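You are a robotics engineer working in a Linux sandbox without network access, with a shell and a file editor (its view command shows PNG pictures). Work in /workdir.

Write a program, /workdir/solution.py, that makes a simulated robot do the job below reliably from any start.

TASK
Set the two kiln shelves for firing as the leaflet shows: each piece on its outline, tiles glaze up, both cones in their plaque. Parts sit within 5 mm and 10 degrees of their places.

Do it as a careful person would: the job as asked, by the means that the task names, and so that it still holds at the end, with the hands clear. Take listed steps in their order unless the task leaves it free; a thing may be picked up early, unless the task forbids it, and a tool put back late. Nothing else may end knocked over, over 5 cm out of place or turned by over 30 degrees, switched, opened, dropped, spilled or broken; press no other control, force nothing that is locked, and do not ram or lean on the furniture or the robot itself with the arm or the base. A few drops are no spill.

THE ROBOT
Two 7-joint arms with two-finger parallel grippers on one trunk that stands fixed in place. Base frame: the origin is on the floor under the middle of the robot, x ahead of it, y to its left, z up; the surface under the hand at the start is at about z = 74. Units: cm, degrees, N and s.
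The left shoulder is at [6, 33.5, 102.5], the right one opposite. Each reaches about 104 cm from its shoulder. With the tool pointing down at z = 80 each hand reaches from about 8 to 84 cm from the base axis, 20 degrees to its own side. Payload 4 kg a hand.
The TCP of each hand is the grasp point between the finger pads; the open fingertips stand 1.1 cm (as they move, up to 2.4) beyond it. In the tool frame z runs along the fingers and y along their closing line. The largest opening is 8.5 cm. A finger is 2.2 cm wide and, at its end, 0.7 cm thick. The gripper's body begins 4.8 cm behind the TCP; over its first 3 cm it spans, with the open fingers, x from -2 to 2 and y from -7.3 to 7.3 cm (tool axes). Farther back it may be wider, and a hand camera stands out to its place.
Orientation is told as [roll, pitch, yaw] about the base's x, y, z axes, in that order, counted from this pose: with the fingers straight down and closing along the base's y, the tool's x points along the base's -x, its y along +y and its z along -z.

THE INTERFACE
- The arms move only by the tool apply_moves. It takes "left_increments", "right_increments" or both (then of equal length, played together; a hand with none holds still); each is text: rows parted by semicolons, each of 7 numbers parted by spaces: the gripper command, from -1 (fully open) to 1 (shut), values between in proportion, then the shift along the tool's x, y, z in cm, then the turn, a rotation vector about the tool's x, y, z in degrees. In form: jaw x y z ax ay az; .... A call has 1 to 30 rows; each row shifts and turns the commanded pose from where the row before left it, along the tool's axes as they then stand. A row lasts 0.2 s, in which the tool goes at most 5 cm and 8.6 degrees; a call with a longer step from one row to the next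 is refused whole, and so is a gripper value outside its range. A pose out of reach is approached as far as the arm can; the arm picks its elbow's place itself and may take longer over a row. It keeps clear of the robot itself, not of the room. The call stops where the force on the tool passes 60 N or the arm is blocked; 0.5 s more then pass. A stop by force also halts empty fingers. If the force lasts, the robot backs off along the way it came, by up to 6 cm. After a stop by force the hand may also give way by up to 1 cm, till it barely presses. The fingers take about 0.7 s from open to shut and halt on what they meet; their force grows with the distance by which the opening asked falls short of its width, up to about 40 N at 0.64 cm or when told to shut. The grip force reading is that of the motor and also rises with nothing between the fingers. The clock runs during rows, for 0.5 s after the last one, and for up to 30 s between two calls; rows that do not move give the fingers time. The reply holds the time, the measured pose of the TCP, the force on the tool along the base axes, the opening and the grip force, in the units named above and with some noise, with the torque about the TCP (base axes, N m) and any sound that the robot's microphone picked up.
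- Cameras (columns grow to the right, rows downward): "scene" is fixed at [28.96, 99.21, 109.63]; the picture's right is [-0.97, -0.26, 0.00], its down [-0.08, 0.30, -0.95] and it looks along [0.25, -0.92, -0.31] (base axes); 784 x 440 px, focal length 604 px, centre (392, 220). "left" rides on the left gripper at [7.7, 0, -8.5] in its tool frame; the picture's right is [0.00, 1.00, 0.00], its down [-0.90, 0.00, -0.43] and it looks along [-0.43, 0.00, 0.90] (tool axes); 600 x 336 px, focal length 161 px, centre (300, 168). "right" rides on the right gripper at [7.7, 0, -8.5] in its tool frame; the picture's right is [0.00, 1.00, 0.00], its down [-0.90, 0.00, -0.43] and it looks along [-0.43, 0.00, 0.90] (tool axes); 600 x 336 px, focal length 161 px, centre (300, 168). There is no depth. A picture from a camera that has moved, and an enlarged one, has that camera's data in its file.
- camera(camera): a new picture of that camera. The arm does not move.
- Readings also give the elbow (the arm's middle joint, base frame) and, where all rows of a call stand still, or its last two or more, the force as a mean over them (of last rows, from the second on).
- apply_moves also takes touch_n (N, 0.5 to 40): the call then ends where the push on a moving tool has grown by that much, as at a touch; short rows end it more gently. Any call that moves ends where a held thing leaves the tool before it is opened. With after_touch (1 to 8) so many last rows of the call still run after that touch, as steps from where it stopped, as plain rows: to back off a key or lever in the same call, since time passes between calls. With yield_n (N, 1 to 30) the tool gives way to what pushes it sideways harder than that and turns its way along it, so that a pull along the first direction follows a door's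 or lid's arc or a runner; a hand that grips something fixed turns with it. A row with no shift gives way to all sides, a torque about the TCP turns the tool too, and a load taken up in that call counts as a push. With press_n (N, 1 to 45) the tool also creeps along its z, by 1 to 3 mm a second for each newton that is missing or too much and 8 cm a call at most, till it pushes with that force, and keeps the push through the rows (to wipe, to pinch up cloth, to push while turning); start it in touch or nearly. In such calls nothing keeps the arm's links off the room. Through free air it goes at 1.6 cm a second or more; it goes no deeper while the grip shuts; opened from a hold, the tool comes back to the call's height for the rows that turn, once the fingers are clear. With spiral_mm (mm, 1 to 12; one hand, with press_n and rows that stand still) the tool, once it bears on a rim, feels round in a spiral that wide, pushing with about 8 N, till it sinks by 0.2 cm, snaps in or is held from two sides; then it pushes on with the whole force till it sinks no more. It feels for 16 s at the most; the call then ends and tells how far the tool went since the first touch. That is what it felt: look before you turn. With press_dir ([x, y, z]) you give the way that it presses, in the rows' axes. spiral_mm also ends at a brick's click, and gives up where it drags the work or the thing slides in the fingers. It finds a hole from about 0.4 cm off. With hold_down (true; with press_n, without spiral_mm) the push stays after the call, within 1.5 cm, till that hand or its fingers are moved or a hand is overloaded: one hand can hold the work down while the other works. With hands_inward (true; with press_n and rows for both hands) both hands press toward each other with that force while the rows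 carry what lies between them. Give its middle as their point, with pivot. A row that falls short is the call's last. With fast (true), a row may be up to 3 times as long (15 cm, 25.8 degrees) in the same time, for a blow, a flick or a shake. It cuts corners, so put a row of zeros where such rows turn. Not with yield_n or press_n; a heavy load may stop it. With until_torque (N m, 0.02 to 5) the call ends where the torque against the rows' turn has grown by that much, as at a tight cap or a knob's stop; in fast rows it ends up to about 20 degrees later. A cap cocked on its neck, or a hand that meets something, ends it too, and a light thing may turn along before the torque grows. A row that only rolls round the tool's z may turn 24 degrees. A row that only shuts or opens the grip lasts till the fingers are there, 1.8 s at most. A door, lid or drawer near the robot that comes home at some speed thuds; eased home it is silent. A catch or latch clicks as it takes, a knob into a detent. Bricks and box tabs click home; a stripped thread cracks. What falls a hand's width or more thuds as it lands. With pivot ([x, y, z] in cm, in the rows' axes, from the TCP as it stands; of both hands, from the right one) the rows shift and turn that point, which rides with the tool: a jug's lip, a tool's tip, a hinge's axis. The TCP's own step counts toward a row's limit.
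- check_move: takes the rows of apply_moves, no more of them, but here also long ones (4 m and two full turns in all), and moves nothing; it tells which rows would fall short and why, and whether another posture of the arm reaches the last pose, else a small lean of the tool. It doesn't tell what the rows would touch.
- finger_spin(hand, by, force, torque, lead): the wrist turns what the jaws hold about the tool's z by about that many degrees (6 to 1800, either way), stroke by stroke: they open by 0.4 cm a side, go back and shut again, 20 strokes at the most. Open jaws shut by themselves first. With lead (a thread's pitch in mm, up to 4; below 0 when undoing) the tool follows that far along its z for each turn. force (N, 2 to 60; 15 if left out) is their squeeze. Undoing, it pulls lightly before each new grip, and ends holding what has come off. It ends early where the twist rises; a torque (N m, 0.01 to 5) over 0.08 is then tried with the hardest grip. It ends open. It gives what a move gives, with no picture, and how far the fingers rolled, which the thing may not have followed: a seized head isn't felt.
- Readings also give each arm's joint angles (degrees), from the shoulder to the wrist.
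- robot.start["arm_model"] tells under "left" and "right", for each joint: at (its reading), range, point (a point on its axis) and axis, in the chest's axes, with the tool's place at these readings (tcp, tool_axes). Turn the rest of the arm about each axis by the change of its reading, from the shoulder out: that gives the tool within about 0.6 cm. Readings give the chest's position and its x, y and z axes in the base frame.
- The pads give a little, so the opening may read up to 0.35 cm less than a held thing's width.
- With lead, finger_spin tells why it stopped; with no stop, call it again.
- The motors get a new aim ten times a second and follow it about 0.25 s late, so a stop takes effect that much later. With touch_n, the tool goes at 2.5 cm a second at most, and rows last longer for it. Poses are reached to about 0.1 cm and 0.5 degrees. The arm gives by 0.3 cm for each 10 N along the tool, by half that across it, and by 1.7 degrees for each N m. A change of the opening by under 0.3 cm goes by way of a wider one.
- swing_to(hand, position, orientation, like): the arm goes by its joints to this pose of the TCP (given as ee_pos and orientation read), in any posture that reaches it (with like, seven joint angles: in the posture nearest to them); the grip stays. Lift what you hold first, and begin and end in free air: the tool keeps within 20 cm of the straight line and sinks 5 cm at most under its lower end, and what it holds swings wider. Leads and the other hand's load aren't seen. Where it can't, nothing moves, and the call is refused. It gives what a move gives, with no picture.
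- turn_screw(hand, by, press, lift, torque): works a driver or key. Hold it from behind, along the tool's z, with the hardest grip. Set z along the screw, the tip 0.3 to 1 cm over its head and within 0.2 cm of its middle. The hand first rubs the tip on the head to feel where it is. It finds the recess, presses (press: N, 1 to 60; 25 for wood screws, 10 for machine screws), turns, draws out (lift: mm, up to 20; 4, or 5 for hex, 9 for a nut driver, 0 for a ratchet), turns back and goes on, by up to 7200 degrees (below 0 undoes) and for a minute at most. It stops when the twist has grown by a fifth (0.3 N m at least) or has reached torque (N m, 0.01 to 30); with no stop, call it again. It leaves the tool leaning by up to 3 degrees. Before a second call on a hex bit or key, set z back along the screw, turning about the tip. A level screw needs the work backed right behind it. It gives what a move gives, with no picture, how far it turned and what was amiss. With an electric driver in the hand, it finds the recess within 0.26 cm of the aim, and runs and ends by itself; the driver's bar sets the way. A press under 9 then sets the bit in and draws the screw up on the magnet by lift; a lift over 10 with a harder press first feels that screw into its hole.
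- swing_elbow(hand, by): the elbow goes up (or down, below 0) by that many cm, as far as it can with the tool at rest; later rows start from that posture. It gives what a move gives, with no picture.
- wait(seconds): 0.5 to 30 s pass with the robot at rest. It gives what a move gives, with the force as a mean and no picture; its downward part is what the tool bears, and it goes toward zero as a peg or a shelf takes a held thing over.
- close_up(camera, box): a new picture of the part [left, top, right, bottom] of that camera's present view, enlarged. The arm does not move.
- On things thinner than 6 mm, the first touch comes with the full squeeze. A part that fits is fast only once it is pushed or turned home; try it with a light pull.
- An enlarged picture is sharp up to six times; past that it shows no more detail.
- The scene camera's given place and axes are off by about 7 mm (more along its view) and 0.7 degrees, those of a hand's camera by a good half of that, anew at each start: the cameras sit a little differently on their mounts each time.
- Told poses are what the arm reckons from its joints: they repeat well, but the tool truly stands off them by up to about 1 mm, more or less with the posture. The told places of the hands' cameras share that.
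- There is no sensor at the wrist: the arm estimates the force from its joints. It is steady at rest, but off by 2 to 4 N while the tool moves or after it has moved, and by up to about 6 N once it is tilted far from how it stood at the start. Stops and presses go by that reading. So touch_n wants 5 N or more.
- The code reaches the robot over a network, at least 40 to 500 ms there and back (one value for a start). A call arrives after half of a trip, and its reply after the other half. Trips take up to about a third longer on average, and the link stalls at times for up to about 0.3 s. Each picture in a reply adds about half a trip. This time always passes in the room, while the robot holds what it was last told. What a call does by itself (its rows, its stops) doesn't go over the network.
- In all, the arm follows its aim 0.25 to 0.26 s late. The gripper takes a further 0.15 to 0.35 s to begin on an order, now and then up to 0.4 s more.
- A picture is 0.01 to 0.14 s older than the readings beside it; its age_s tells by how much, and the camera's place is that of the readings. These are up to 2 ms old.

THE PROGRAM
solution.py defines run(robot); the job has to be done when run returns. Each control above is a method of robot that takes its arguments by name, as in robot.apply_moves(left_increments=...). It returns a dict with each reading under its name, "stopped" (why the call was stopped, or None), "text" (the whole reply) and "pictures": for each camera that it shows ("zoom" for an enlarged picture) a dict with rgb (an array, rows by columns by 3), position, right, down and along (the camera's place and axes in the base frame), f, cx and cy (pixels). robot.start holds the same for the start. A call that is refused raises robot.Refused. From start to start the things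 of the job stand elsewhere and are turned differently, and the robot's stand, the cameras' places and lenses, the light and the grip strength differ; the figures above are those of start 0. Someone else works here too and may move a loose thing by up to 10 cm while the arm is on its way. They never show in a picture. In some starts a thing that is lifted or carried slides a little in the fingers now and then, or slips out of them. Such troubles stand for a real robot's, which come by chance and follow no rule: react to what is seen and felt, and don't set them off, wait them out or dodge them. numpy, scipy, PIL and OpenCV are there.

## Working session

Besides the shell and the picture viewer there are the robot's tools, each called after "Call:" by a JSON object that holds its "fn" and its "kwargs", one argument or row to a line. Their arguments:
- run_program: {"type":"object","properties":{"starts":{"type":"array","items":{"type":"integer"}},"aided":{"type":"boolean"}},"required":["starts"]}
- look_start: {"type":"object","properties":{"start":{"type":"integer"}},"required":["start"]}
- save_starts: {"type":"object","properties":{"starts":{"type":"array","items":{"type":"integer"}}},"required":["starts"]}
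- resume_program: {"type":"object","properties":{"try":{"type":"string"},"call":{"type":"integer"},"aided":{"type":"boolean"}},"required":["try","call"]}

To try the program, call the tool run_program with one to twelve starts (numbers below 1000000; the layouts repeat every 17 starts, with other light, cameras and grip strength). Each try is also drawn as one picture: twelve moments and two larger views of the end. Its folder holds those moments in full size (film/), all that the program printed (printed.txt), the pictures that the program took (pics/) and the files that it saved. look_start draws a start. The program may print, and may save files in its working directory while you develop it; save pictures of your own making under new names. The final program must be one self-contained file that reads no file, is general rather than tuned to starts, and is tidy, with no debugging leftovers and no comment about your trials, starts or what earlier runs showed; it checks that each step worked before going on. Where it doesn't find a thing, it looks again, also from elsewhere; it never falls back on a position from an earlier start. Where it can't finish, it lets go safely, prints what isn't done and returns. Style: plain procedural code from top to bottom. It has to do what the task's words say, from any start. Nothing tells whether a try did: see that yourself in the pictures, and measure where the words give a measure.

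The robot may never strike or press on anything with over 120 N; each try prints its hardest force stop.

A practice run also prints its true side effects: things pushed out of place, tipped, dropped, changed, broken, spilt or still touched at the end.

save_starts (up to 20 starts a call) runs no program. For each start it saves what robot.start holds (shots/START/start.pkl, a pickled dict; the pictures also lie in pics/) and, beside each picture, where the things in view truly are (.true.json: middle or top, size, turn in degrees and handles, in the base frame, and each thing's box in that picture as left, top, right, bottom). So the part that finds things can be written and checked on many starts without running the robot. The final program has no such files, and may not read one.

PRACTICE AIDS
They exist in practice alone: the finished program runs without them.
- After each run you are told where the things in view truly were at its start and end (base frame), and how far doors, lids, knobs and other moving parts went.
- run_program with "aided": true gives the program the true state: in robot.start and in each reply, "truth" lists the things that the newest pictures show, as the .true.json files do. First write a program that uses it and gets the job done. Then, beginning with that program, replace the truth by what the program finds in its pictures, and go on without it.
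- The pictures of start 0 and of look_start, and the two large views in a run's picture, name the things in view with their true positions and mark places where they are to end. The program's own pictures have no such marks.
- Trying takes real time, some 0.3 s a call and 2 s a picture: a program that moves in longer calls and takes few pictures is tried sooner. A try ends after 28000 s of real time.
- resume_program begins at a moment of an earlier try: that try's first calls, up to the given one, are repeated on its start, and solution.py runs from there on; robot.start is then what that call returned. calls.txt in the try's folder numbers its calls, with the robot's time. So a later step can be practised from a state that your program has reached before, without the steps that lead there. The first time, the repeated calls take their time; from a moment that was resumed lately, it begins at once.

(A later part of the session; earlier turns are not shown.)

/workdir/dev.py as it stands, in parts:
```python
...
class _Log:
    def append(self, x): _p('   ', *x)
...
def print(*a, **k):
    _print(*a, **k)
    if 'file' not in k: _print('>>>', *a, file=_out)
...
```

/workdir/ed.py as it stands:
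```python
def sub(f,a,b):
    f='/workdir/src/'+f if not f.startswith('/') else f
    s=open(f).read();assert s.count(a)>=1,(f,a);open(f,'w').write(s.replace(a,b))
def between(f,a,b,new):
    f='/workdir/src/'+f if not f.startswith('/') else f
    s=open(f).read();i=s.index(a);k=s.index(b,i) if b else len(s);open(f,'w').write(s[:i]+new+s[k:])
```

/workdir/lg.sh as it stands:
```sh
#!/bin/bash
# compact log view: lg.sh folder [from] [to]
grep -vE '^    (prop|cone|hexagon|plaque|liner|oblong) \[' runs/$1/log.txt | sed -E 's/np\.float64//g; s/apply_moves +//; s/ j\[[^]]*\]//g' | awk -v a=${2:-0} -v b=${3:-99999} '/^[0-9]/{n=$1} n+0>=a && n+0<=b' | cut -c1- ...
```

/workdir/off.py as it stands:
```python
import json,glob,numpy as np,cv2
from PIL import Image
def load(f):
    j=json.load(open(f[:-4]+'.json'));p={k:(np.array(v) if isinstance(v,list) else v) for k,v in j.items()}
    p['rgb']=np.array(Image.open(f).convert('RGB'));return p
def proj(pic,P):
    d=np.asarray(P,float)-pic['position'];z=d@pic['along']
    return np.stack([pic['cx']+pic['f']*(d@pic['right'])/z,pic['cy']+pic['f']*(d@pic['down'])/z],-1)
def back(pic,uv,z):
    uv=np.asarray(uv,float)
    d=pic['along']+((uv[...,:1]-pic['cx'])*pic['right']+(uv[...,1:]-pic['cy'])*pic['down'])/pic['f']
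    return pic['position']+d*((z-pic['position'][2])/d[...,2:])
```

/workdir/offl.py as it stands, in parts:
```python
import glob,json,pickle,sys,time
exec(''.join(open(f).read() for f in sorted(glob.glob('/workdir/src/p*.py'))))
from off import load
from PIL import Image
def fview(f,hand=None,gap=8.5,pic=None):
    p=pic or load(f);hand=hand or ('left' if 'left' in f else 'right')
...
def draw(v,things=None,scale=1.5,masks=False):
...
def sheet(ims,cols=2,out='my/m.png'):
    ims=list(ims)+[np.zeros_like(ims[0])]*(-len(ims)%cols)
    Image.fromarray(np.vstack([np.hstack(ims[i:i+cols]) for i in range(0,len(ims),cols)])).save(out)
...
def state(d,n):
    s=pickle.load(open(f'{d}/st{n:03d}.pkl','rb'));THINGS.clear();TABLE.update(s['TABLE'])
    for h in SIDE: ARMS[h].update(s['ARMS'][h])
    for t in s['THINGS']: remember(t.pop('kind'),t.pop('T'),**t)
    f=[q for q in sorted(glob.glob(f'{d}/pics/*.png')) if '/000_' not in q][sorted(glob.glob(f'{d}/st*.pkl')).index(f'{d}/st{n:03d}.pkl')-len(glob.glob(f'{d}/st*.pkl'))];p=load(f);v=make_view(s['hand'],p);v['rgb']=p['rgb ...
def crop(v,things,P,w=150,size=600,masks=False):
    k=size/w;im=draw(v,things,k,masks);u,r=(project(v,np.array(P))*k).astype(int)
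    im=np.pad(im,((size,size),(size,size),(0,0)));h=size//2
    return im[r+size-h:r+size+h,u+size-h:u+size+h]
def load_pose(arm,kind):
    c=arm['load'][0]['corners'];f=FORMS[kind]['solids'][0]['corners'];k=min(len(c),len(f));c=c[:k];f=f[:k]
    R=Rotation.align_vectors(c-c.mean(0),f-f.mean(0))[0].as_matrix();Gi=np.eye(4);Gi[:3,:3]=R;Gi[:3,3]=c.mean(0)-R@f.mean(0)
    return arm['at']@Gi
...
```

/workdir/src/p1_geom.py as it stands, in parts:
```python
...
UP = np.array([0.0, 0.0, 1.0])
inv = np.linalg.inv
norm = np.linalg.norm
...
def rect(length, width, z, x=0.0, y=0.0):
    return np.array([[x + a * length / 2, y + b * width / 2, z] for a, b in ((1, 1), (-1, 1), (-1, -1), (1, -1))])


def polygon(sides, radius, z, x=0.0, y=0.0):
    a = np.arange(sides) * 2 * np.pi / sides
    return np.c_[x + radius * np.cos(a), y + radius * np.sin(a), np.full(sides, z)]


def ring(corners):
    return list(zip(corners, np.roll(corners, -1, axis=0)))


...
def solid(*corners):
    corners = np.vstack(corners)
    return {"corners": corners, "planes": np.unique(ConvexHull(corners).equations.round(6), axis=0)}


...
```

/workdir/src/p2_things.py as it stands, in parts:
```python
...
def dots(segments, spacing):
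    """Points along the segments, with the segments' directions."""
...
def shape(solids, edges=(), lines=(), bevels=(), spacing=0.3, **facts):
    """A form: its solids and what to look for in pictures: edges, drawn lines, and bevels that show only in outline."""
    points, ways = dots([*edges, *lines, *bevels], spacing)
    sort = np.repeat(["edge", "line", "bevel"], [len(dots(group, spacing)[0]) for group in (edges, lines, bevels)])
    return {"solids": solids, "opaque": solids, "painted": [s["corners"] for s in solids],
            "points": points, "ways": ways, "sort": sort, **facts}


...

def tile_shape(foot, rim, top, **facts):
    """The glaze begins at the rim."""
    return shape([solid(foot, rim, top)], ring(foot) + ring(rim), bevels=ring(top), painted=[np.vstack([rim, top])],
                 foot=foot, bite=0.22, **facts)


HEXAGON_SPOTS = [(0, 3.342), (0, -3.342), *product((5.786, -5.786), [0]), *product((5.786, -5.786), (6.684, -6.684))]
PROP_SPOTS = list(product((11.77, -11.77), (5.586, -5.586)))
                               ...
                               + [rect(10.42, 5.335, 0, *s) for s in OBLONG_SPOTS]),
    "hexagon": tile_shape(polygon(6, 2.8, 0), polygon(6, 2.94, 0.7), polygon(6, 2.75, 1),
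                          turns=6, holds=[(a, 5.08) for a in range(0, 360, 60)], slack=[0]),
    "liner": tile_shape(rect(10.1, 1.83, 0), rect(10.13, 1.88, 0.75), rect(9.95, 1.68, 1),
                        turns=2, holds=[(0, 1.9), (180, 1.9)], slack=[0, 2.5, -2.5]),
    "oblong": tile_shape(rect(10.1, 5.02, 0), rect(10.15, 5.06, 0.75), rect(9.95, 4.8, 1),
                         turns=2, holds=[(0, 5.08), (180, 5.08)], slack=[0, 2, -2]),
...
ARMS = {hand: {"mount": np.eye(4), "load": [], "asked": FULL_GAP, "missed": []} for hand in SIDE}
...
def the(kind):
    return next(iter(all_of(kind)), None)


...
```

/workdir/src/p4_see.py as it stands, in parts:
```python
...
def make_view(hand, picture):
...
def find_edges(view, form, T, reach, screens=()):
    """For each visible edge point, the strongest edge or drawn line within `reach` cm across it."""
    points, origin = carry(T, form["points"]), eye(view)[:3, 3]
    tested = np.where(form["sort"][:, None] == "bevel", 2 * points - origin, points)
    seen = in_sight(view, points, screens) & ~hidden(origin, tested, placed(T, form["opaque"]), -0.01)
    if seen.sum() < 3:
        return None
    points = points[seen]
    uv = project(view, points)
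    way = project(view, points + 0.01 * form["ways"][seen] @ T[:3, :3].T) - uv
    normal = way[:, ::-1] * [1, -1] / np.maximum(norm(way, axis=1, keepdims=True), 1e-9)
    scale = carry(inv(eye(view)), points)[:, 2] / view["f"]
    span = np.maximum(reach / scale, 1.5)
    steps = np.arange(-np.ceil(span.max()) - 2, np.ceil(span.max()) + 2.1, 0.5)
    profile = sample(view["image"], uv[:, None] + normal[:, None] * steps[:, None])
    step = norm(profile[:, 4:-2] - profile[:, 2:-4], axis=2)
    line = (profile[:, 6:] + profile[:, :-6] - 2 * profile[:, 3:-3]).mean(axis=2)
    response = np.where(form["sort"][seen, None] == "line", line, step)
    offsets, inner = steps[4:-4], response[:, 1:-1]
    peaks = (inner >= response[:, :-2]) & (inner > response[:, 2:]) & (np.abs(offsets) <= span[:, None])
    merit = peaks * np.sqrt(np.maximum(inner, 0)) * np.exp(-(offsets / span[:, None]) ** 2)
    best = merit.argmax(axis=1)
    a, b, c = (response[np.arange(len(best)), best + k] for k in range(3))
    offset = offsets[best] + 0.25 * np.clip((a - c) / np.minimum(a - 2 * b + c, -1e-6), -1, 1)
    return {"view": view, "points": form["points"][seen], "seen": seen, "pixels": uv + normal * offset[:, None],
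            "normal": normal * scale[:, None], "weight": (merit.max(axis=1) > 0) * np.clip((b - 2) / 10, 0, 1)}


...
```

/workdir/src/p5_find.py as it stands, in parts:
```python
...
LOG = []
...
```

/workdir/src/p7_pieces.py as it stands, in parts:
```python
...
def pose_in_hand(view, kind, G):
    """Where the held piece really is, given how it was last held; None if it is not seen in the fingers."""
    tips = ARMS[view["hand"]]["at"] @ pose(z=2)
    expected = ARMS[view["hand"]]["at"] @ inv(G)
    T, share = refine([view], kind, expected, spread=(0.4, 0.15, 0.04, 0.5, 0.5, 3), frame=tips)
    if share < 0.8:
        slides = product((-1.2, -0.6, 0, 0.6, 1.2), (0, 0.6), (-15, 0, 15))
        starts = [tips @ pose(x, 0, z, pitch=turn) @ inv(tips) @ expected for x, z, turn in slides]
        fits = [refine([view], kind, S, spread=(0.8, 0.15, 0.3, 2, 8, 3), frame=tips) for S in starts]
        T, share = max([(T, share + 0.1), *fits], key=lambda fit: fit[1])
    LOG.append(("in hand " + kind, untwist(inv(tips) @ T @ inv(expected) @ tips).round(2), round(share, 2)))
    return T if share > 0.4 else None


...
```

View /workdir/my/m.png

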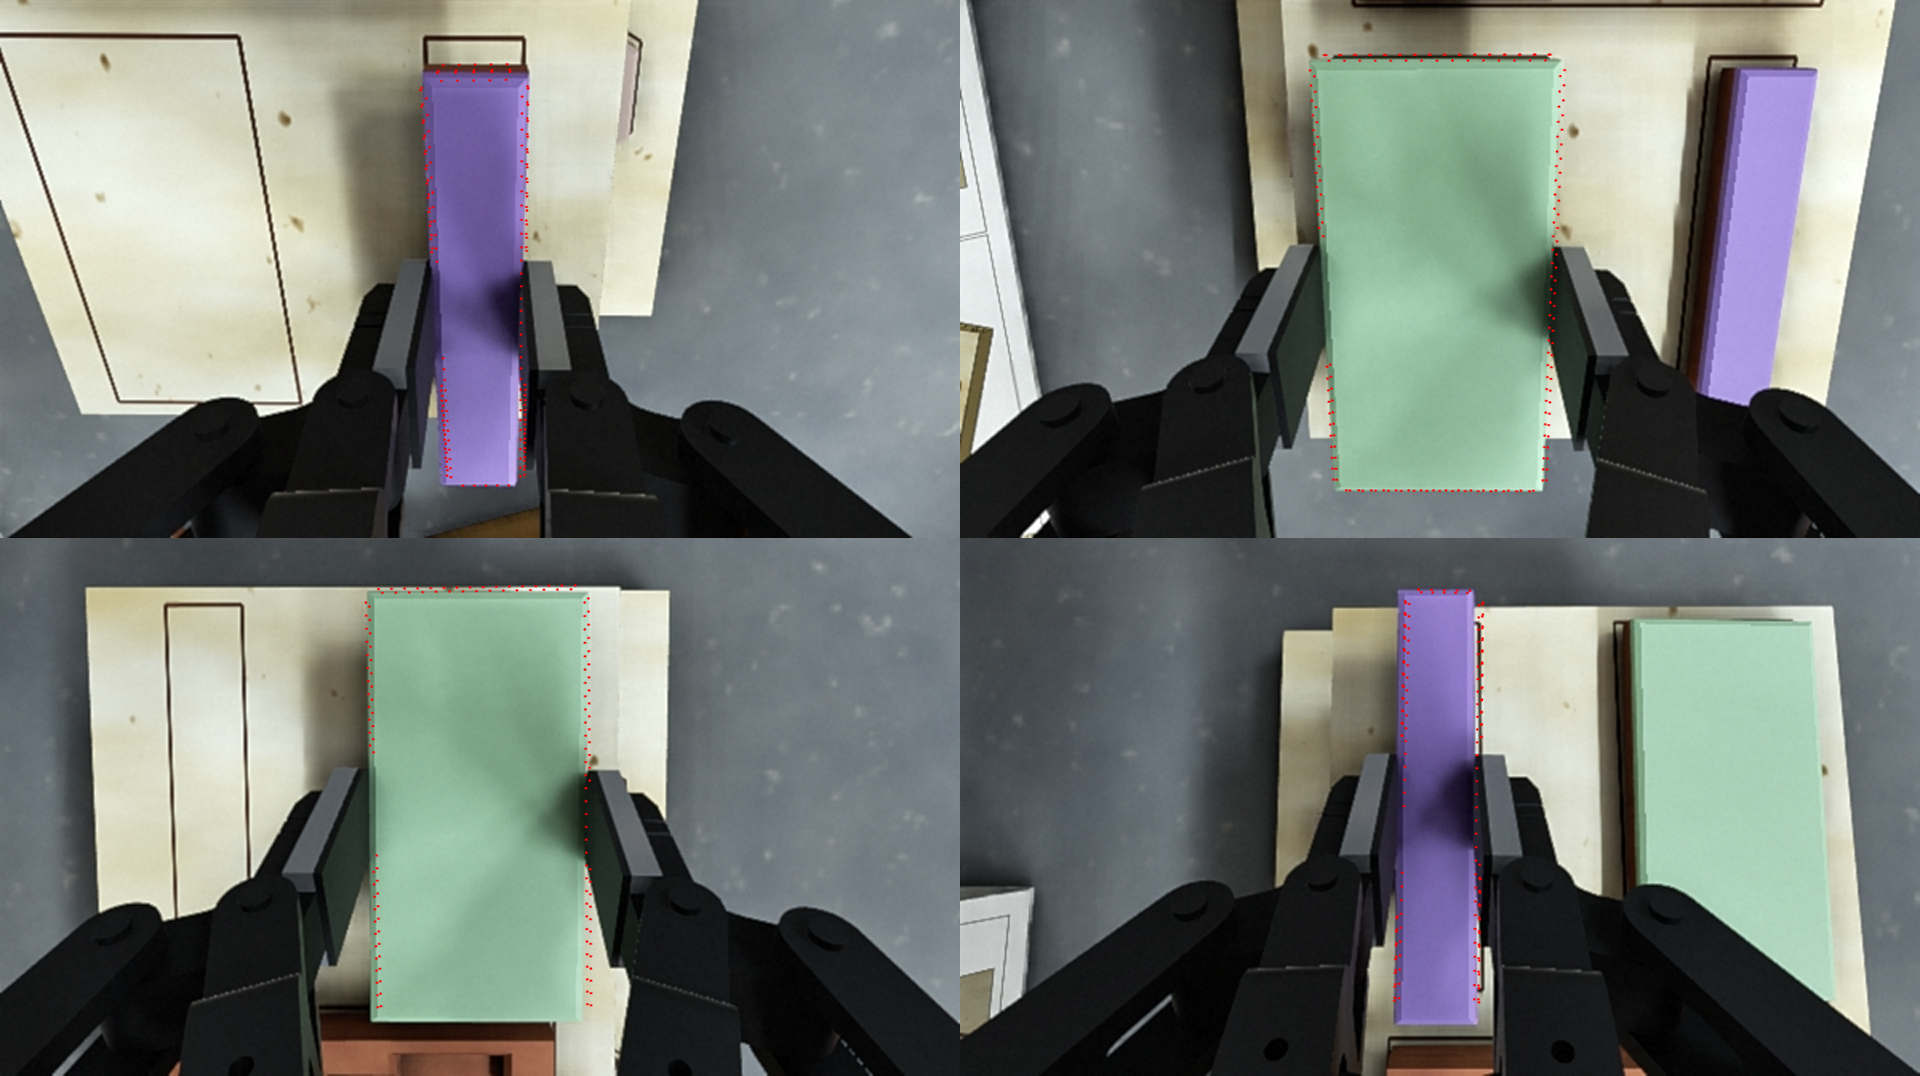

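```bash
cd /workdir && grep -nE '>>>|plan .* (prop)|rake plan' runs/016_start12/log.txt | cut -c1-190 | head -40; ./lg.sh 016_start12 60 100 150 | grep -v 'measure bottom'; tail -3 runs/016_start12/log.txt | cut -c1-900; cat runs/016_start12/printed.txt | tail -20 | cut -c1-400
```

```text
145:>>> The hexagon was not where the fingers closed; looking again.
430:  plan 0.04s prop 4 ('right', [63.6, -0.9, 74.0], [0.0, 0.0, 4.4, 0.0, -0.0, 0.0], 1.4, [58.2, -14.8, 76.2], np.float64(3.7), [])
431:  plan 0.04s prop 4 ('right', [63.6, -0.9, 74.0], [0.0, 0.0, 4.4, 0.0, -0.0, 0.0], 1.4, [58.2, -14.8, 76.2], np.float64(3.7), [])
440:  plan 0.02s prop 1 ('right', [63.6, -1.1, 74.0], [0.0, 0.0, 4.4, 0.0, -0.0, 0.0], 1.4, [58.2, -14.8, 76.2], np.float64(1.2), [])
459:  plan 0.03s prop 3 ('right', [72.3, -12.6, 74.0], [0.0, 0.4, 4.6, -90.0, 12.0, -0.0], 1.4, [63.5, -24.5, 76.2], np.float64(4.6), [])
460:  plan 0.03s prop 3 ('right', [72.3, -12.6, 74.0], [0.0, 0.4, 4.6, -90.0, 12.0, -0.0], 1.4, [63.5, -24.5, 76.2], np.float64(4.6), [])
466:  plan 0.02s prop 1 ('right', [72.4, -12.5, 74.0], [0.0, 0.4, 4.6, -90.0, 12.0, -0.0], 1.4, [63.5, -24.5, 76.2], np.float64(2.4), [])
486:  plan 0.04s prop 2 ('left', [62.2, 18.7, 74.0], [0.0, -0.4, 4.6, -90.0, -12.0, 0.0], 0.6, [37.6, -26.3, 76.2], np.float64(11.3), [])
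487:  plan 0.04s prop 2 ('left', [62.2, 18.7, 74.0], [0.0, -0.4, 4.6, -90.0, -12.0, 0.0], 0.6, [37.6, -26.3, 76.2], np.float64(11.3), [])
498:  plan 0.03s prop 1 ('left', [62.2, 18.7, 74.0], [0.0, -0.4, 4.6, -90.0, -12.0, 0.0], 1.4, [37.6, -26.3, 76.2], np.float64(8.7), [])
518:  plan 0.02s prop 1 None
519:  plan 0.02s prop 1 None
520:  plan 0.17s prop 1 None
521:  rake plan 0.00s None
541:  plan 0.02s prop 1 None
542:  plan 0.02s prop 1 None
543:  plan 0.16s prop 1 None
544:  rake plan 0.00s None
567:  plan 0.03s prop 1 None
568:  plan 0.02s prop 1 None
569:  plan 0.18s prop 1 None
570:  rake plan 0.00s None
595:  plan 0.02s prop 1 None
596:  plan 0.02s prop 1 None
597:  plan 0.17s prop 1 None
598:  rake plan 0.00s None
619:  plan 0.03s prop 1 None
620:  plan 0.02s prop 1 None
621:  plan 0.20s prop 1 None
622:  rake plan 0.00s None
625:>>> Not done. Not in place: prop, upper shelf, plaque, liner, liner, oblong, oblong, cone, cone.
60 close_up right   
    in hand hexagon [-0.18 -0.09  0.27 -1.59  0.9  -0.14] 1.0
61 camera right   
62 99.0 right n2 [49.19, -22.55, 80.61] [-1.5, -0.7, -150.8] gap 5.13 F[-1.1, -0.2, 0.1]  
63 close_up right   
    in hand hexagon [ 0.   -0.   -0.   -0.1  -0.03 -0.31] 1.0
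64 camera right   
65 100.2 right n2 [49.27, -22.46, 80.03] [-1.5, -0.7, -151.3] gap 5.13 F[-1.3, 0.9, -0.3]  
66 101.8 right n5 [49.19, -22.53, 78.76] [-1.9, -1.3, -151.3] gap 5.13 F[-2.3, -2.4, 1.7]  
    lowered to [-0.03 -0.03 -0.04]
67 103.6 right n3 [49.2, -22.53, 78.78] [-1.9, -1.3, -151.3] gap 5.67 F[-2.5, -2.0, 2.0]  
68 104.8 right n3 [49.18, -22.6, 85.3] [-1.9, -1.3, -151.3] gap 5.67 F[-1.9, -2.0, -0.8]  
69 camera right   
    measure hexagon [ 48.96 -22.42  76.22] [0.05 0.07 0.68]
70 close_up right   
    measure hexagon [ 49.11 -22.4   76.22] [0.15 0.08 0.96]
    seat hexagon 0 [0.2  0.01]
  plan 0.10s hexagon 7 ('right', [60.7, -53.0, 74.0], [0.0, 0.0, 2.3, -60.0, -0.0, 0.0], 1.4, [52.2, -28.3, 76.2], (4.0), [])
  plan 0.10s hexagon 7 ('right', [60.7, -53.0, 74.0], [0.0, 0.0, 2.3, -60.0, -0.0, 0.0], 1.4, [52.2, -28.3, 76.2], (4.0), [])
71 108.5 right n11 [60.75, -52.93, 82.86] [0.1, 0.1, 166.3] gap 6.48 F[-2.1, -1.7, 1.1]  
72 camera right   
    measure hexagon [ 60.67 -52.91  74.02] [0.08 0.72 0.97]
    measure hexagon [ 68.98 -64.7   74.02] [0.1  0.21 0.88]
    measure hexagon [ 56.88 -64.98  74.02] [0.04 0.24 0.76]
73 close_up right   
    measure hexagon [ 60.7  -52.93  74.02] [0.04 0.52 1.  ]
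  plan 0.04s hexagon 1 ('right', [60.7, -52.9, 74.0], [0.0, 0.0, 2.3, -60.0, -0.0, 0.0], 1.4, [52.2, -28.3, 76.2], (1.4), [])
74 112.7 right n6 [60.78, -52.89, 76.36] [0.1, 0.1, 166.3] gap 6.48 F[-1.4, -0.6, 0.0]  
75 114.5 right n3 [60.78, -52.88, 76.36] [0.1, 0.1, 166.3] gap 3.89 F[-1.0, -0.6, -0.2]  
>>> The hexagon was not where the fingers closed; looking again.
76 116.1 right n3 [60.78, -52.88, 76.36] [0.1, 0.1, 166.3] gap 5.67 F[-1.2, -0.4, -0.3]  
77 117.2 right n3 [60.8, -52.87, 82.88] [0.1, 0.2, 166.3] gap 5.67 F[-0.1, -1.6, 1.5]  
  plan 0.10s hexagon 7 ('right', [60.7, -52.9, 74.0], [0.0, 0.0, 2.3, -60.0, -0.0, 0.0], 1.4, [52.2, -28.3, 76.2], (1.4), [])
  plan 0.10s hexagon 7 ('right', [60.7, -52.9, 74.0], [0.0, 0.0, 2.3, -60.0, -0.0, 0.0], 1.4, [52.2, -28.3, 76.2], (1.4), [])
78 119.5 right n5 [60.72, -52.93, 82.86] [0.1, 0.1, 166.3] gap 6.48 F[-0.5, -1.0, 2.2]  
79 camera right   
  plan 0.10s hexagon 7 ('right', [53.2, -52.0, 74.0], [0.0, 0.0, 2.3, -60.0, -0.0, 0.0], 1.4, [52.2, -28.3, 76.2], (3.4), [])
  plan 0.10s hexagon 7 ('right', [53.2, -52.0, 74.0], [0.0, 0.0, 2.3, -60.0, -0.0, 0.0], 1.4, [52.2, -28.3, 76.2], (3.4), [])
80 121.6 right n6 [53.2, -51.97, 82.88] [0.0, 0.0, 157.7] gap 6.48 F[-0.6, 0.5, 0.3]  
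81 camera right   
82 close_up right   
    measure hexagon [ 53.31 -52.01  74.02] [0.11 0.43 1.  ]
  plan 0.04s hexagon 1 ('right', [53.3, -52.0, 74.0], [0.0, 0.0, 2.3, -60.0, -0.0, 0.0], 1.4, [52.2, -28.3, 76.2], (1.3), [])
83 125.7 right n6 [53.3, -52.02, 76.33] [0.0, -0.1, 157.3] gap 6.48 F[-2.6, -2.9, 2.0]  
84 127.5 right n3 [53.31, -52.03, 76.36] [0.1, 0.0, 157.3] gap 5.08 F[-2.0, -2.7, 2.1]  
85 129.9 right n9 [52.13, -28.25, 80.39] [-0.3, -0.3, 149.6] gap 5.08 F[-1.6, -0.9, 0.5]  
86 close_up right   
    in hand hexagon [ 0.16 -0.05 -0.19  0.42  6.71 -0.33] 0.88
87 camera right   
88 131.3 right n2 [52.22, -28.45, 80.15] [0.3, -6.8, 148.8] gap 5.08 F[-3.1, -1.4, 0.8]  
89 close_up right   
    in hand hexagon [ 0.   -0.   -0.    0.03  0.01 -0.14] 0.88
90 camera right   
91 132.6 right n2 [52.31, -28.42, 79.61] [0.5, -6.8, 148.8] gap 5.08 F[-1.0, -0.9, 0.2]  
92 134.0 right n5 [52.22, -28.41, 78.9] [0.5, -6.8, 148.8] gap 5.08 F[-1.1, -0.2, 0.8] stopped in row 4 (right hand): the force on the tool changed by
    lowered to [-0.06 -0.    0.55]
93 135.6 right n5 [52.32, -28.41, 80.06] [0.5, -6.8, 148.8] gap 5.08 F[-0.3, -1.5, 0.1]  
94 close_up right   
    in hand hexagon [ 0.    0.   -0.    0.03  0.   -0.07] 0.88
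95 camera right   
96 136.8 right n2 [52.33, -28.4, 79.53] [0.7, -6.4, 148.8] gap 5.08 F[0.5, -2.3, 1.5]  
97 138.4 right n5 [52.32, -28.37, 78.87] [0.4, -6.5, 148.9] gap 5.08 F[-2.5, -1.2, 1.4] stopped in row 5 (right hand): the force on the tool changed b
    lowered to [0.02 0.03 0.52]
98 140.0 right n5 [52.33, -28.39, 80.14] [0.4, -6.6, 148.9] gap 5.08 F[-2.1, -0.8, -1.3]  
99 close_up right   
    in hand hexagon [ 0.    0.   -0.    0.03 -0.    0.01] 0.88
100 camera right   
>>> Not done. Not in place: prop, upper shelf, plaque, liner, liner, oblong, oblong, cone, cone.
THINGS bottom shelf [ 50.6 -25.4  74. ] 29; leaflet [79.5 -4.5 74. ] 0; upper shelf [51.2 12.6 77.4] 89; stand [51.2 12.6 73.9] 89; cone [53.9 35.5 74. ] 118; plaque [79.6 39.  74. ] 36; cone [64.1 42.2 74. ] 154; oblong [85.2 26.5 74. ] 70; oblong [68.6 24.9 74. ] 94; liner [76.3 19.7 74. ] 88; liner [70.2  6.9 74. ] 141; prop [ 89.8 -31.4  74. ] 7; hexagon [ 49.1 -22.4  76.2] 89 s0; hexagon [ 52.2 -28.3  76.2] 28 s1; hexagon [ 55.7 -22.4  76.2] 88 s2; hexagon [ 45.7 -28.1  76.2] 89 s3; hexagon [ 52.3 -16.7  76.2] 89 s4; hexagon [ 58.8 -28.2  76.2] 29 s5; hexagon [ 42.2 -22.3  76.2] -30 s6; hexagon [ 48.8 -34.   76.2] -30 s7; prop [ 58.  -14.7  76.2] 28 s0; prop [ 63.5 -24.5  76.2] 118 s1; prop [ 37.7 -26.3  76.2] 117 s2
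real 604.5195116996765 cpu 19.427173183
The hexagon was not where the fingers closed; looking again.
Not done. Not in place: prop, upper shelf, plaque, liner, liner, oblong, oblong, cone, cone.
```

```bash
cd /workdir && python3 - <<'E'
from ed import *
between('src/p2_things.py','def shape(','def shelf_shape','''def shape(solids, spacing=0.3, painted=None, opaque=None, **segments):
    """A form: its solids, and what to look for in pictures.

    That is: any edges, edges that are brighter or darker on their inner side, drawn lines, and outline-only bevels."""
    groups = {sort: dots(group, spacing) for sort, group in segments.items()}
    return {"solids": solids, "opaque": opaque or solids, "painted": painted or [s["corners"] for s in solids],
            "points": [point for points, _ in groups.values() for point in points],
            "ways": [way for _, ways in groups.values() for way in ways]}


''') if 0 else None
E
cat ed.py; cat t9.py | head -40
```

```text
def sub(f,a,b):
    f='/workdir/src/'+f if not f.startswith('/') else f
    s=open(f).read();assert s.count(a)>=1,(f,a);open(f,'w').write(s.replace(a,b))
def between(f,a,b,new):
    f='/workdir/src/'+f if not f.startswith('/') else f
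    s=open(f).read();i=s.index(a);k=s.index(b,i) if b else len(s);open(f,'w').write(s[:i]+new+s[k:])
from offl import *
for h,a in ARMS.items(): a['aim']=a['at']=tool_pose(34,58*SIDE[h],98,0)
def setup(n):
    THINGS.clear();tr={}
    for c in ('scene','left','right'):
        for t in json.load(open(f'shots/{n}/pics/000_{c}.true.json'))['things']: tr[t['name']]=t
    b,u=tr['bottom shelf'],tr['upper shelf']
    B=remember('bottom shelf',pose(*b['centre'][:2],74,b['yaw']));U=remember('upper shelf',pose(*u['centre'][:2],77.5,u['yaw']))
    remember('stand',moved(U['T'],-3.5*UP));remember('leaflet',pose(80,0,74))
    for k in('hexagon','prop'):
        for i,S in enumerate(SEATS[k][1]): remember(k,B['T']@S,seat=i)
    return U
if __name__=='__main__':
  ims=[]
  for n in (1,3,12,7,16,2):
    shelf=setup(n);things=others(shelf)
    ims.append(topview(title=str(n)))
    if n not in(1,3,12):continue
    for g, goal in enumerate(seat_poses("upper shelf", 0)):
        stops = shelf_stops(shelf["T"], goal)
        route = [*stops[:2], *glide(*stops[1:3], 8), goal]
        print(n,'goal',g,'turn',round(apart(shelf['T'],goal)[1]))
        if apart(shelf['T'],goal)[1]>130: continue
        for hand,hold in product(SIDE,shelf_holds()):
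            nn=tool_numbers(hold['G'])
            if abs(abs(nn[4])-12)>1 or nn[2]>-0.6: continue
            st=[strain(hand, held_at(S, hold)) for S in route]
            spots = [held_at(shelf["T"], hold, -STANDOFF), *(held_at(S, hold) for S in route)]
            gp=np.array([gaps_to(hand_at(T, FULL_GAP), things) for T in spots])
            print('  ',hand,hold['side'],'cam','in' if nn[4]>0 else 'out',np.round(st,0)[[0,3,6,9,10]],[(round(gp[i].min(),1),things[gp[i].argmin()]['kind'][:6]) for i in(0,1,-1)])
  sheet(ims,3)
```

```bash
cd /workdir && python3 - <<'E'
from ed import *
between('p2_things.py','def shape(','def shelf_shape','''def shape(solids, edges=(), lines=(), bevels=(), rims=(), feet=(), spacing=0.3, **facts):
    """A form: its solids, and what to look for in pictures.

    Lines are drawn ones, bevels show only in outline, rims are brighter on their inner side and feet darker."""
    groups = edges, lines, bevels, rims, feet
    points, ways = dots([segment for group in groups for segment in group], spacing)
    sort = np.repeat(["edge", "line", "bevel", "rim", "foot"], [len(dots(group, spacing)[0]) for group in groups])
    return {"solids": solids, "opaque": solids, "painted": [s["corners"] for s in solids],
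            "points": points, "ways": ways, "sort": sort, **facts}


''')
between('p2_things.py','def tile_shape','HEXAGON_SPOTS =','''def tile_shape(foot, top, **facts):
    """A bare wall up to the rim, then glaze, with a bevel from the shoulder to the top."""
    rim, shoulder = foot + 0.72 * UP, foot + 0.88 * UP
    return shape([solid(foot, shoulder, top)], bevels=ring(shoulder) + ring(top), rims=ring(rim), feet=ring(foot),
                 painted=[np.vstack([rim, top])], foot=foot, bite=0.22, **facts)


''')
sub('p2_things.py','tile_shape(polygon(6, 2.8, 0), polygon(6, 2.94, 0.7), polygon(6, 2.75, 1),','tile_shape(polygon(6, 2.91, 0), polygon(6, 2.81, 1.03),')
sub('p2_things.py','tile_shape(rect(10.1, 1.83, 0), rect(10.13, 1.88, 0.75), rect(9.95, 1.68, 1),','tile_shape(rect(10.12, 1.86, 0), rect(9.94, 1.68, 1.03),')
sub('p2_things.py','tile_shape(rect(10.1, 5.02, 0), rect(10.15, 5.06, 0.75), rect(9.95, 4.8, 1),','tile_shape(rect(10.12, 5.04, 0), rect(9.94, 4.86, 1.03),')
sub('p4_see.py','''    step = norm(profile[:, 4:-2] - profile[:, 2:-4], axis=2)
''','''    change, sort = profile[:, 4:-2] - profile[:, 2:-4], form["sort"][seen, None]
    step = norm(change, axis=2) * (sort != np.where(change.sum(axis=2) > 0, "foot", "rim"))
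''')
sub('p4_see.py','np.where(form["sort"][seen, None] == "line", line, step)','np.where(sort == "line", line, step)')
sub('p7_pieces.py','spread=(0.4, 0.15, 0.04, 0.5, 0.5, 3), frame=tips)','spread=(0.4, 0.15, 0.05, 0.2, 0.3, 0.5), frame=tips)')
sub('p7_pieces.py','spread=(0.8, 0.15, 0.3, 2, 8, 3)','spread=(0.8, 0.15, 0.3, 0.5, 5, 1)')
E
cat > t8.py <<'E'
from offl import *
def inhand(d,lim=40):
    L=open(d+'/log.txt').read().split('\n');out=[];fresh=False;grip=None
    for a,b in zip(L,L[1:]):
        if a.startswith('  plan'): fresh=True
        if 'in hand' in b and fresh: out.append((int(a.split()[0]),b.split()[2]));fresh=False
    return out[:lim]
if __name__=='__main__':
  for d in ('runs/016_start1','runs/016_start3','runs/016_start12','runs/015_start0','runs/013_start0'):
    print(d)
    for n,kind in inhand(d,12 if '013' not in d else 30):
        v=state(d,n);arm=ARMS[v['hand']];T0=load_pose(arm,kind);LOG.clear();t=time.time()
        pose_in_hand(v,kind,inv(T0)@arm['at']);print('  ',n,v['hand'],*LOG[0],round(time.time()-t,2))
E
python3 t8.py
```

```text
runs/016_start1
   45 right in hand hexagon [ 0.02  0.06  0.01  0.01  0.03 -0.07] 0.94 0.01
   62 right in hand hexagon [ 0.09  0.06  0.01 -0.    0.01 -0.02] 0.94 0.01
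   79 right in hand hexagon [-0.11  0.06 -0.01  0.   -0.02  0.05] 0.93 0.01
   93 right in hand hexagon [ 0.27 -0.03  0.    0.    0.   -0.  ] 0.12 0.2
   107 right in hand hexagon [ 0.02 -0.    0.   -0.    0.    0.  ] 0.17 0.2
   121 right in hand hexagon [-0.01  0.    0.   -0.    0.    0.  ] 0.12 0.2
   138 right in hand hexagon [-6.400e-01  1.000e-02 -4.000e-02  0.000e+00 -1.567e+01 -4.000e-02] 0.18 0.19
   152 right in hand hexagon [-0.04  0.06 -0.01 -0.01 -0.03  0.01] 0.92 0.01
   166 right in hand hexagon [-0.05  0.06 -0.01  0.01 -0.03 -0.06] 0.92 0.01
   183 right in hand hexagon [-0.1   0.06 -0.   -0.01 -0.01  0.17] 0.93 0.01
   197 right in hand hexagon [-0.03  0.05  0.    0.02  0.01 -0.11] 0.9 0.01
   211 right in hand hexagon [-0.05  0.06  0.   -0.    0.    0.01] 0.95 0.01
runs/016_start3
   44 right in hand hexagon [ 0.12 -0.07  0.02  0.    0.05  0.03] 0.98 0.01
   61 right in hand hexagon [ 0.24 -0.06 -0.01 -0.   -0.03  0.03] 0.98 0.01
   78 right in hand hexagon [-1.04  0.05 -0.05  0.   -1.62 -0.01] 0.41 0.19
   92 right in hand hexagon [-1.03  0.06 -0.05 -0.01 -1.21  0.02] 0.41 0.21
   106 right in hand hexagon [ 1.310e+00  1.000e-02  4.500e-01 -3.000e-02  1.636e+01  4.000e-02] 0.45 0.2
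   133 right in hand hexagon [ -0.75  -0.25   0.21   0.04 -14.33   0.15] 0.36 0.2
   148 right in hand hexagon [  1.38  -0.08   0.34  -0.   -21.5   -0.07] 0.54 0.19
   189 right in hand hexagon [ -0.31  -0.18   1.48   0.11 -11.34   0.26] 0.74 0.23
   207 right in hand prop [-1.37 -0.01  0.14  0.05  3.49 -0.07] 0.35 0.18
   226 left in hand prop [ 0.17 -0.    0.   -0.    0.01 -0.  ] 0.14 0.18
   241 right in hand prop [ 1.320e+00 -6.000e-02  5.400e-01 -1.000e-02 -1.693e+01 -2.000e-02] 0.52 0.21
   256 left in hand prop [ -0.89  -0.1    0.71  -0.04 -19.75   0.1 ] 0.49 0.18
runs/016_start12
   43 right in hand hexagon [ 0.31 -0.02  0.   -0.01  0.01 -0.  ] 1.0 0.01
   60 right in hand hexagon [ 0.18 -0.02 -0.01 -0.01 -0.03  0.02] 1.0 0.01
   86 right in hand hexagon [ 0.2  -0.02 -0.01 -0.01 -0.02  0.02] 0.91 0.01
   113 right in hand hexagon [ 0.15 -0.02 -0.   -0.01 -0.    0.02] 1.0 0.01
   140 right in hand hexagon [ 0.17 -0.02 -0.02 -0.   -0.06 -0.01] 1.0 0.01
   157 right in hand hexagon [ 0.18 -0.03 -0.    0.   -0.    0.02] 0.91 0.01
   171 right in hand hexagon [ 0.24 -0.02  0.01 -0.01  0.03  0.03] 1.0 0.01
   185 right in hand hexagon [ 0.16 -0.03 -0.04 -0.01 -0.06  0.07] 0.98 0.01
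   199 right in hand hexagon [ 0.26 -0.01 -0.06 -0.02 -0.09  0.07] 1.0 0.01
   214 right in hand hexagon [ 0.25 -0.01 -0.04 -0.01 -0.07  0.  ] 1.0 0.01
   228 right in hand hexagon [ 0.32 -0.02 -0.06  0.01  0.02 -0.01] 1.0 0.21
   243 right in hand prop [ 0.04 -0.01 -0.01 -0.    0.07  0.03] 0.99 0.01
runs/015_start0
   8 left in hand plaque [-0.17 -0.13  0.06 -0.    0.09  0.06] 0.92 0.01
   22 right in hand plaque [ 0.08  0.04 -0.05  0.    0.   -0.12] 0.96 0.01
   36 left in hand liner [-0.11 -0.12  0.02 -0.    0.07  0.19] 0.91 0.01
   49 left in hand oblong [-0.08 -0.13 -0.02  0.   -0.02 -0.04] 0.87 0.01
   64 left in hand oblong [ 0.07 -0.12  0.03 -0.01 -0.    0.15] 0.93 0.01
   77 left in hand cone [-0.11 -0.13  0.03 -0.   -0.08  0.08] 0.97 0.01
   100 left in hand liner [ 0.06 -0.08 -0.01 -0.   -0.    0.01] 0.91 0.01
runs/013_start0
   43 right in hand hexagon [ 0.17  0.04  0.   -0.   -0.01 -0.06] 0.94 0.01
   55 right in hand hexagon [ 0.17  0.04 -0.01  0.   -0.03 -0.04] 0.96 0.01
   67 right in hand hexagon [ 0.11  0.03 -0.02  0.01 -0.07 -0.01] 0.93 0.01
   79 right in hand hexagon [ 0.12  0.03  0.01  0.02  0.01 -0.01] 0.94 0.01
   91 right in hand hexagon [ 0.11  0.03 -0.02  0.01 -0.07 -0.03] 0.91 0.01
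   103 right in hand hexagon [ 0.05  0.04 -0.04 -0.   -0.1   0.01] 1.0 0.01
   115 right in hand hexagon [ 0.32  0.04 -0.34  0.05  2.87 -0.09] 0.94 0.18
   125 right in hand hexagon [ 0.19  0.03  0.01  0.01  0.02 -0.08] 0.96 0.01
   137 right in hand hexagon [ 4.600e-01  4.000e-02 -1.000e-01 -1.000e-02 -1.318e+01  1.800e-01] 0.95 0.18
   147 right in hand prop [ 0.03  0.03  0.01  0.02  0.02 -0.01] 0.99 0.01
   160 left in hand prop [-0.03 -0.11  0.03 -0.02  0.06 -0.06] 0.95 0.01
   170 left in hand prop [-0.06 -0.13  0.02  0.01 -0.02 -0.02] 0.95 0.01
   181 right in hand prop [-0.06  0.03  0.01  0.05  0.03 -0.06] 0.93 0.01
   226 left in hand plaque [-0.29 -0.13  0.05 -0.    0.03  0.02] 0.87 0.01
   239 right in hand plaque [ 0.11  0.04 -0.1   0.   -0.14 -0.05] 0.91 0.01
   250 left in hand liner [-0.07 -0.08  0.   -0.   -0.   -0.33] 0.8 0.22
```

```bash
cd /workdir && for d in 016_start1 016_start3 016_start12; do ls runs/$d/st*.pkl | wc -l; ls runs/$d/pics/*.png | wc -l; ls runs/$d/pics/*.png | sed -n '1,8p;$p' | xargs -n1 basename | tr '\n' ' '; echo; ls runs/$d/st*.pkl | sed -n '1,3p;$p' | xargs -n1 basename | tr '\n' ' ';echo; done; du -sh runs; df -h . | tail -1
```

```text
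435
438
000_left.png 000_right.png 000_scene.png 005_left.png 007_left.png 009_left.png 012_left.png 016_right.png 999_right.png 
st003.pkl st005.pkl st007.pkl st997.pkl 
360
363
000_left.png 000_right.png 000_scene.png 005_left.png 007_left.png 010_left.png 012_left.png 016_right.png 999_zoom.png 
st003.pkl st005.pkl st007.pkl st996.pkl 
149
152
000_left.png 000_right.png 000_scene.png 005_left.png 007_left.png 009_left.png 012_left.png 016_right.png 396_right.png 
st003.pkl st005.pkl st007.pkl st352.pkl 
462M	runs
/dev/vda        252G  2.0G   80G   3% /
```

```bash
cd /workdir && python3 - <<'E'
from ed import *
s=open('offl.py').read()
i=s.index("    f=[q for q in sorted(glob.glob(f'{d}/pics");k=s.index('def crop')
s=s[:i]+'''    num=lambda q:int(re.findall(r'\\d+',q.split('/')[-1])[0]);sts=sorted(map(num,glob.glob(f'{d}/st*.pkl')))
    f=sorted([q for q in glob.glob(f'{d}/pics/*.png') if '/000_' not in q],key=num)[sts.index(n)-len(sts)];p=load(f);v=make_view(s['hand'],p);v['rgb']=p['rgb'];return v
'''+s[k:]
s=s.replace('import glob,json','import re,glob,json').replace("from PIL import Image","from PIL import Image\nnp.set_printoptions(suppress=True,linewidth=200)")
open('offl.py','w').write(s)
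E
cp t8.py t10.py; python3 t8.py | head -27
```

```text
runs/016_start1
   45 right in hand hexagon [ 0.02  0.06  0.01  0.01  0.03 -0.07] 0.94 0.01
   62 right in hand hexagon [ 0.09  0.06  0.01 -0.    0.01 -0.02] 0.94 0.01
   79 right in hand hexagon [-0.11  0.06 -0.01  0.   -0.02  0.05] 0.93 0.01
   93 right in hand hexagon [-0.04  0.06 -0.01 -0.01 -0.03  0.01] 0.92 0.01
   107 right in hand hexagon [-0.05  0.06 -0.01  0.01 -0.03 -0.06] 0.92 0.01
   121 right in hand hexagon [-0.1   0.06 -0.   -0.01 -0.01  0.15] 0.93 0.01
   138 right in hand hexagon [-0.03  0.05  0.    0.02  0.01 -0.11] 0.9 0.01
   152 right in hand hexagon [-0.05  0.06  0.   -0.    0.    0.01] 0.95 0.01
   166 right in hand hexagon [-0.07  0.06 -0.    0.   -0.01 -0.02] 0.93 0.01
   183 right in hand hexagon [-0.03  0.06  0.   -0.   -0.01 -0.04] 0.92 0.01
   197 right in hand hexagon [-0.05  0.06  0.    0.    0.01 -0.01] 0.92 0.01
   211 right in hand hexagon [-0.01  0.06  0.   -0.   -0.   -0.  ] 0.93 0.01
runs/016_start3
   44 right in hand hexagon [ 0.12 -0.07  0.02  0.    0.05  0.03] 0.98 0.01
   61 right in hand hexagon [ 0.24 -0.06 -0.01 -0.   -0.03  0.03] 0.98 0.01
   78 right in hand hexagon [ 0.28 -0.07  0.01  0.    0.01 -0.03] 0.98 0.01
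   92 right in hand hexagon [ 0.15 -0.06 -0.02 -0.01 -0.04  0.06] 1.0 0.01
   106 right in hand hexagon [ 0.21 -0.06 -0.   -0.   -0.02  0.09] 0.98 0.01
   133 right in hand hexagon [ 0.42 -0.15 -0.04  0.   -0.03 -0.01] 0.81 0.01
   148 right in hand hexagon [ 0.03 -0.05 -0.   -0.02  0.13  0.07] 1.0 0.01
   189 right in hand hexagon [ 0.12 -0.06 -0.01  0.   -0.03  0.01] 0.98 0.01
   207 right in hand prop [ 0.06 -0.06 -0.   -0.    0.07  0.05] 0.97 0.01
   226 left in hand prop [-0.32  0.33  0.38  0.06  0.41  0.12] 0.98 0.2
   241 right in hand prop [ 0.12 -0.08  0.03  0.01 -0.   -0.  ] 0.99 0.01
   256 left in hand prop [-0.18  0.36  0.03  0.03 -0.01  0.06] 0.97 0.01
runs/016_start12
```

```bash
cd /workdir && ./lg.sh 016_start3 17 30 160; grep mounts runs/016_start*/log.txt | cut -c1-150; cat > t8.py <<'E'
from offl import *
d='runs/016_start3';ims=[]
L=open(d+'/log.txt').read().split('\n');ns=[int(a.split()[0]) for a in L if 'close_up left' in a][:4]
state(d,40);m=ARMS['left']['mount'];T=the('upper shelf')['T']
for n in ns:
    v=state(d,n);ARMS['left']['mount']=m;ims.append(draw(v,[{'kind':'upper shelf','T':T}],1.3))
for n in (226,256):
    v=state(d,n);ims.append(draw(v,[{'kind':'prop','T':load_pose(ARMS['left'],'prop')}],1.3))
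sheet(ims,2)
E
python3 t8.py
```

```text
17 37.6 right n4 [42.01, -41.99, 98.01] [0.0, 0.2, 179.9] gap 8.53 F[-0.3, 0.4, -0.2]  
18 camera right   
19 41.4 right n8 [33.94, -57.97, 98.01] [0.0, 0.2, 179.9] gap 8.53 F[-0.4, -0.1, 0.8]  
20 46.2 left n19 [55.27, 25.21, 95.16] [-0.1, 12.2, 69.9] gap 8.53 F[-0.3, -0.1, -0.6]  
21 close_up left   
22 51.5 left n17 [46.79, 22.54, 96.41] [-0.1, 20.3, 164.9] gap 8.53 F[-0.3, -0.6, -1.4]  
23 close_up left   
24 54.7 left n7 [51.35, 21.36, 91.84] [0.0, 0.1, 165.0] gap 8.53 F[-0.7, -1.3, -0.6]  
25 close_up left   
26 59.9 left n17 [52.85, 16.02, 95.23] [0.1, 12.1, -100.0] gap 8.53 F[-0.6, 0.2, -1.2]  
27 close_up left   
28 65.1 left n15 [33.88, 57.95, 98.01] [0.0, 0.1, 179.9] gap 8.53 F[-1.3, 0.0, -0.6]  
29 69.8 right n16 [41.26, -4.88, 91.63] [0.0, 12.1, 118.0] gap 8.53 F[-0.7, -0.9, 0.0]  
30 close_up right   
runs/016_start1/log.txt:mounts [array([-0.43, -0.13,  0.45,  0.14, -0.05, -0.12]), array([-0.22, -0.34, -0.35, -0.51,  0.44, -0.04])] {'z': np.float64
runs/016_start12/log.txt:mounts [array([ 0.05, -0.05, -0.79,  0.08,  0.09,  0.23]), array([ 0.18, -0.37,  0.23, -0.03, -0.07,  0.54])] {'z': np.float6
runs/016_start3/log.txt:mounts [array([ 0.29, -0.3 ,  0.81, -0.25, -0.31,  0.48]), array([-0.04,  0.36,  0.67,  0.28,  0.06,  0.32])] {'z': np.float64
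```

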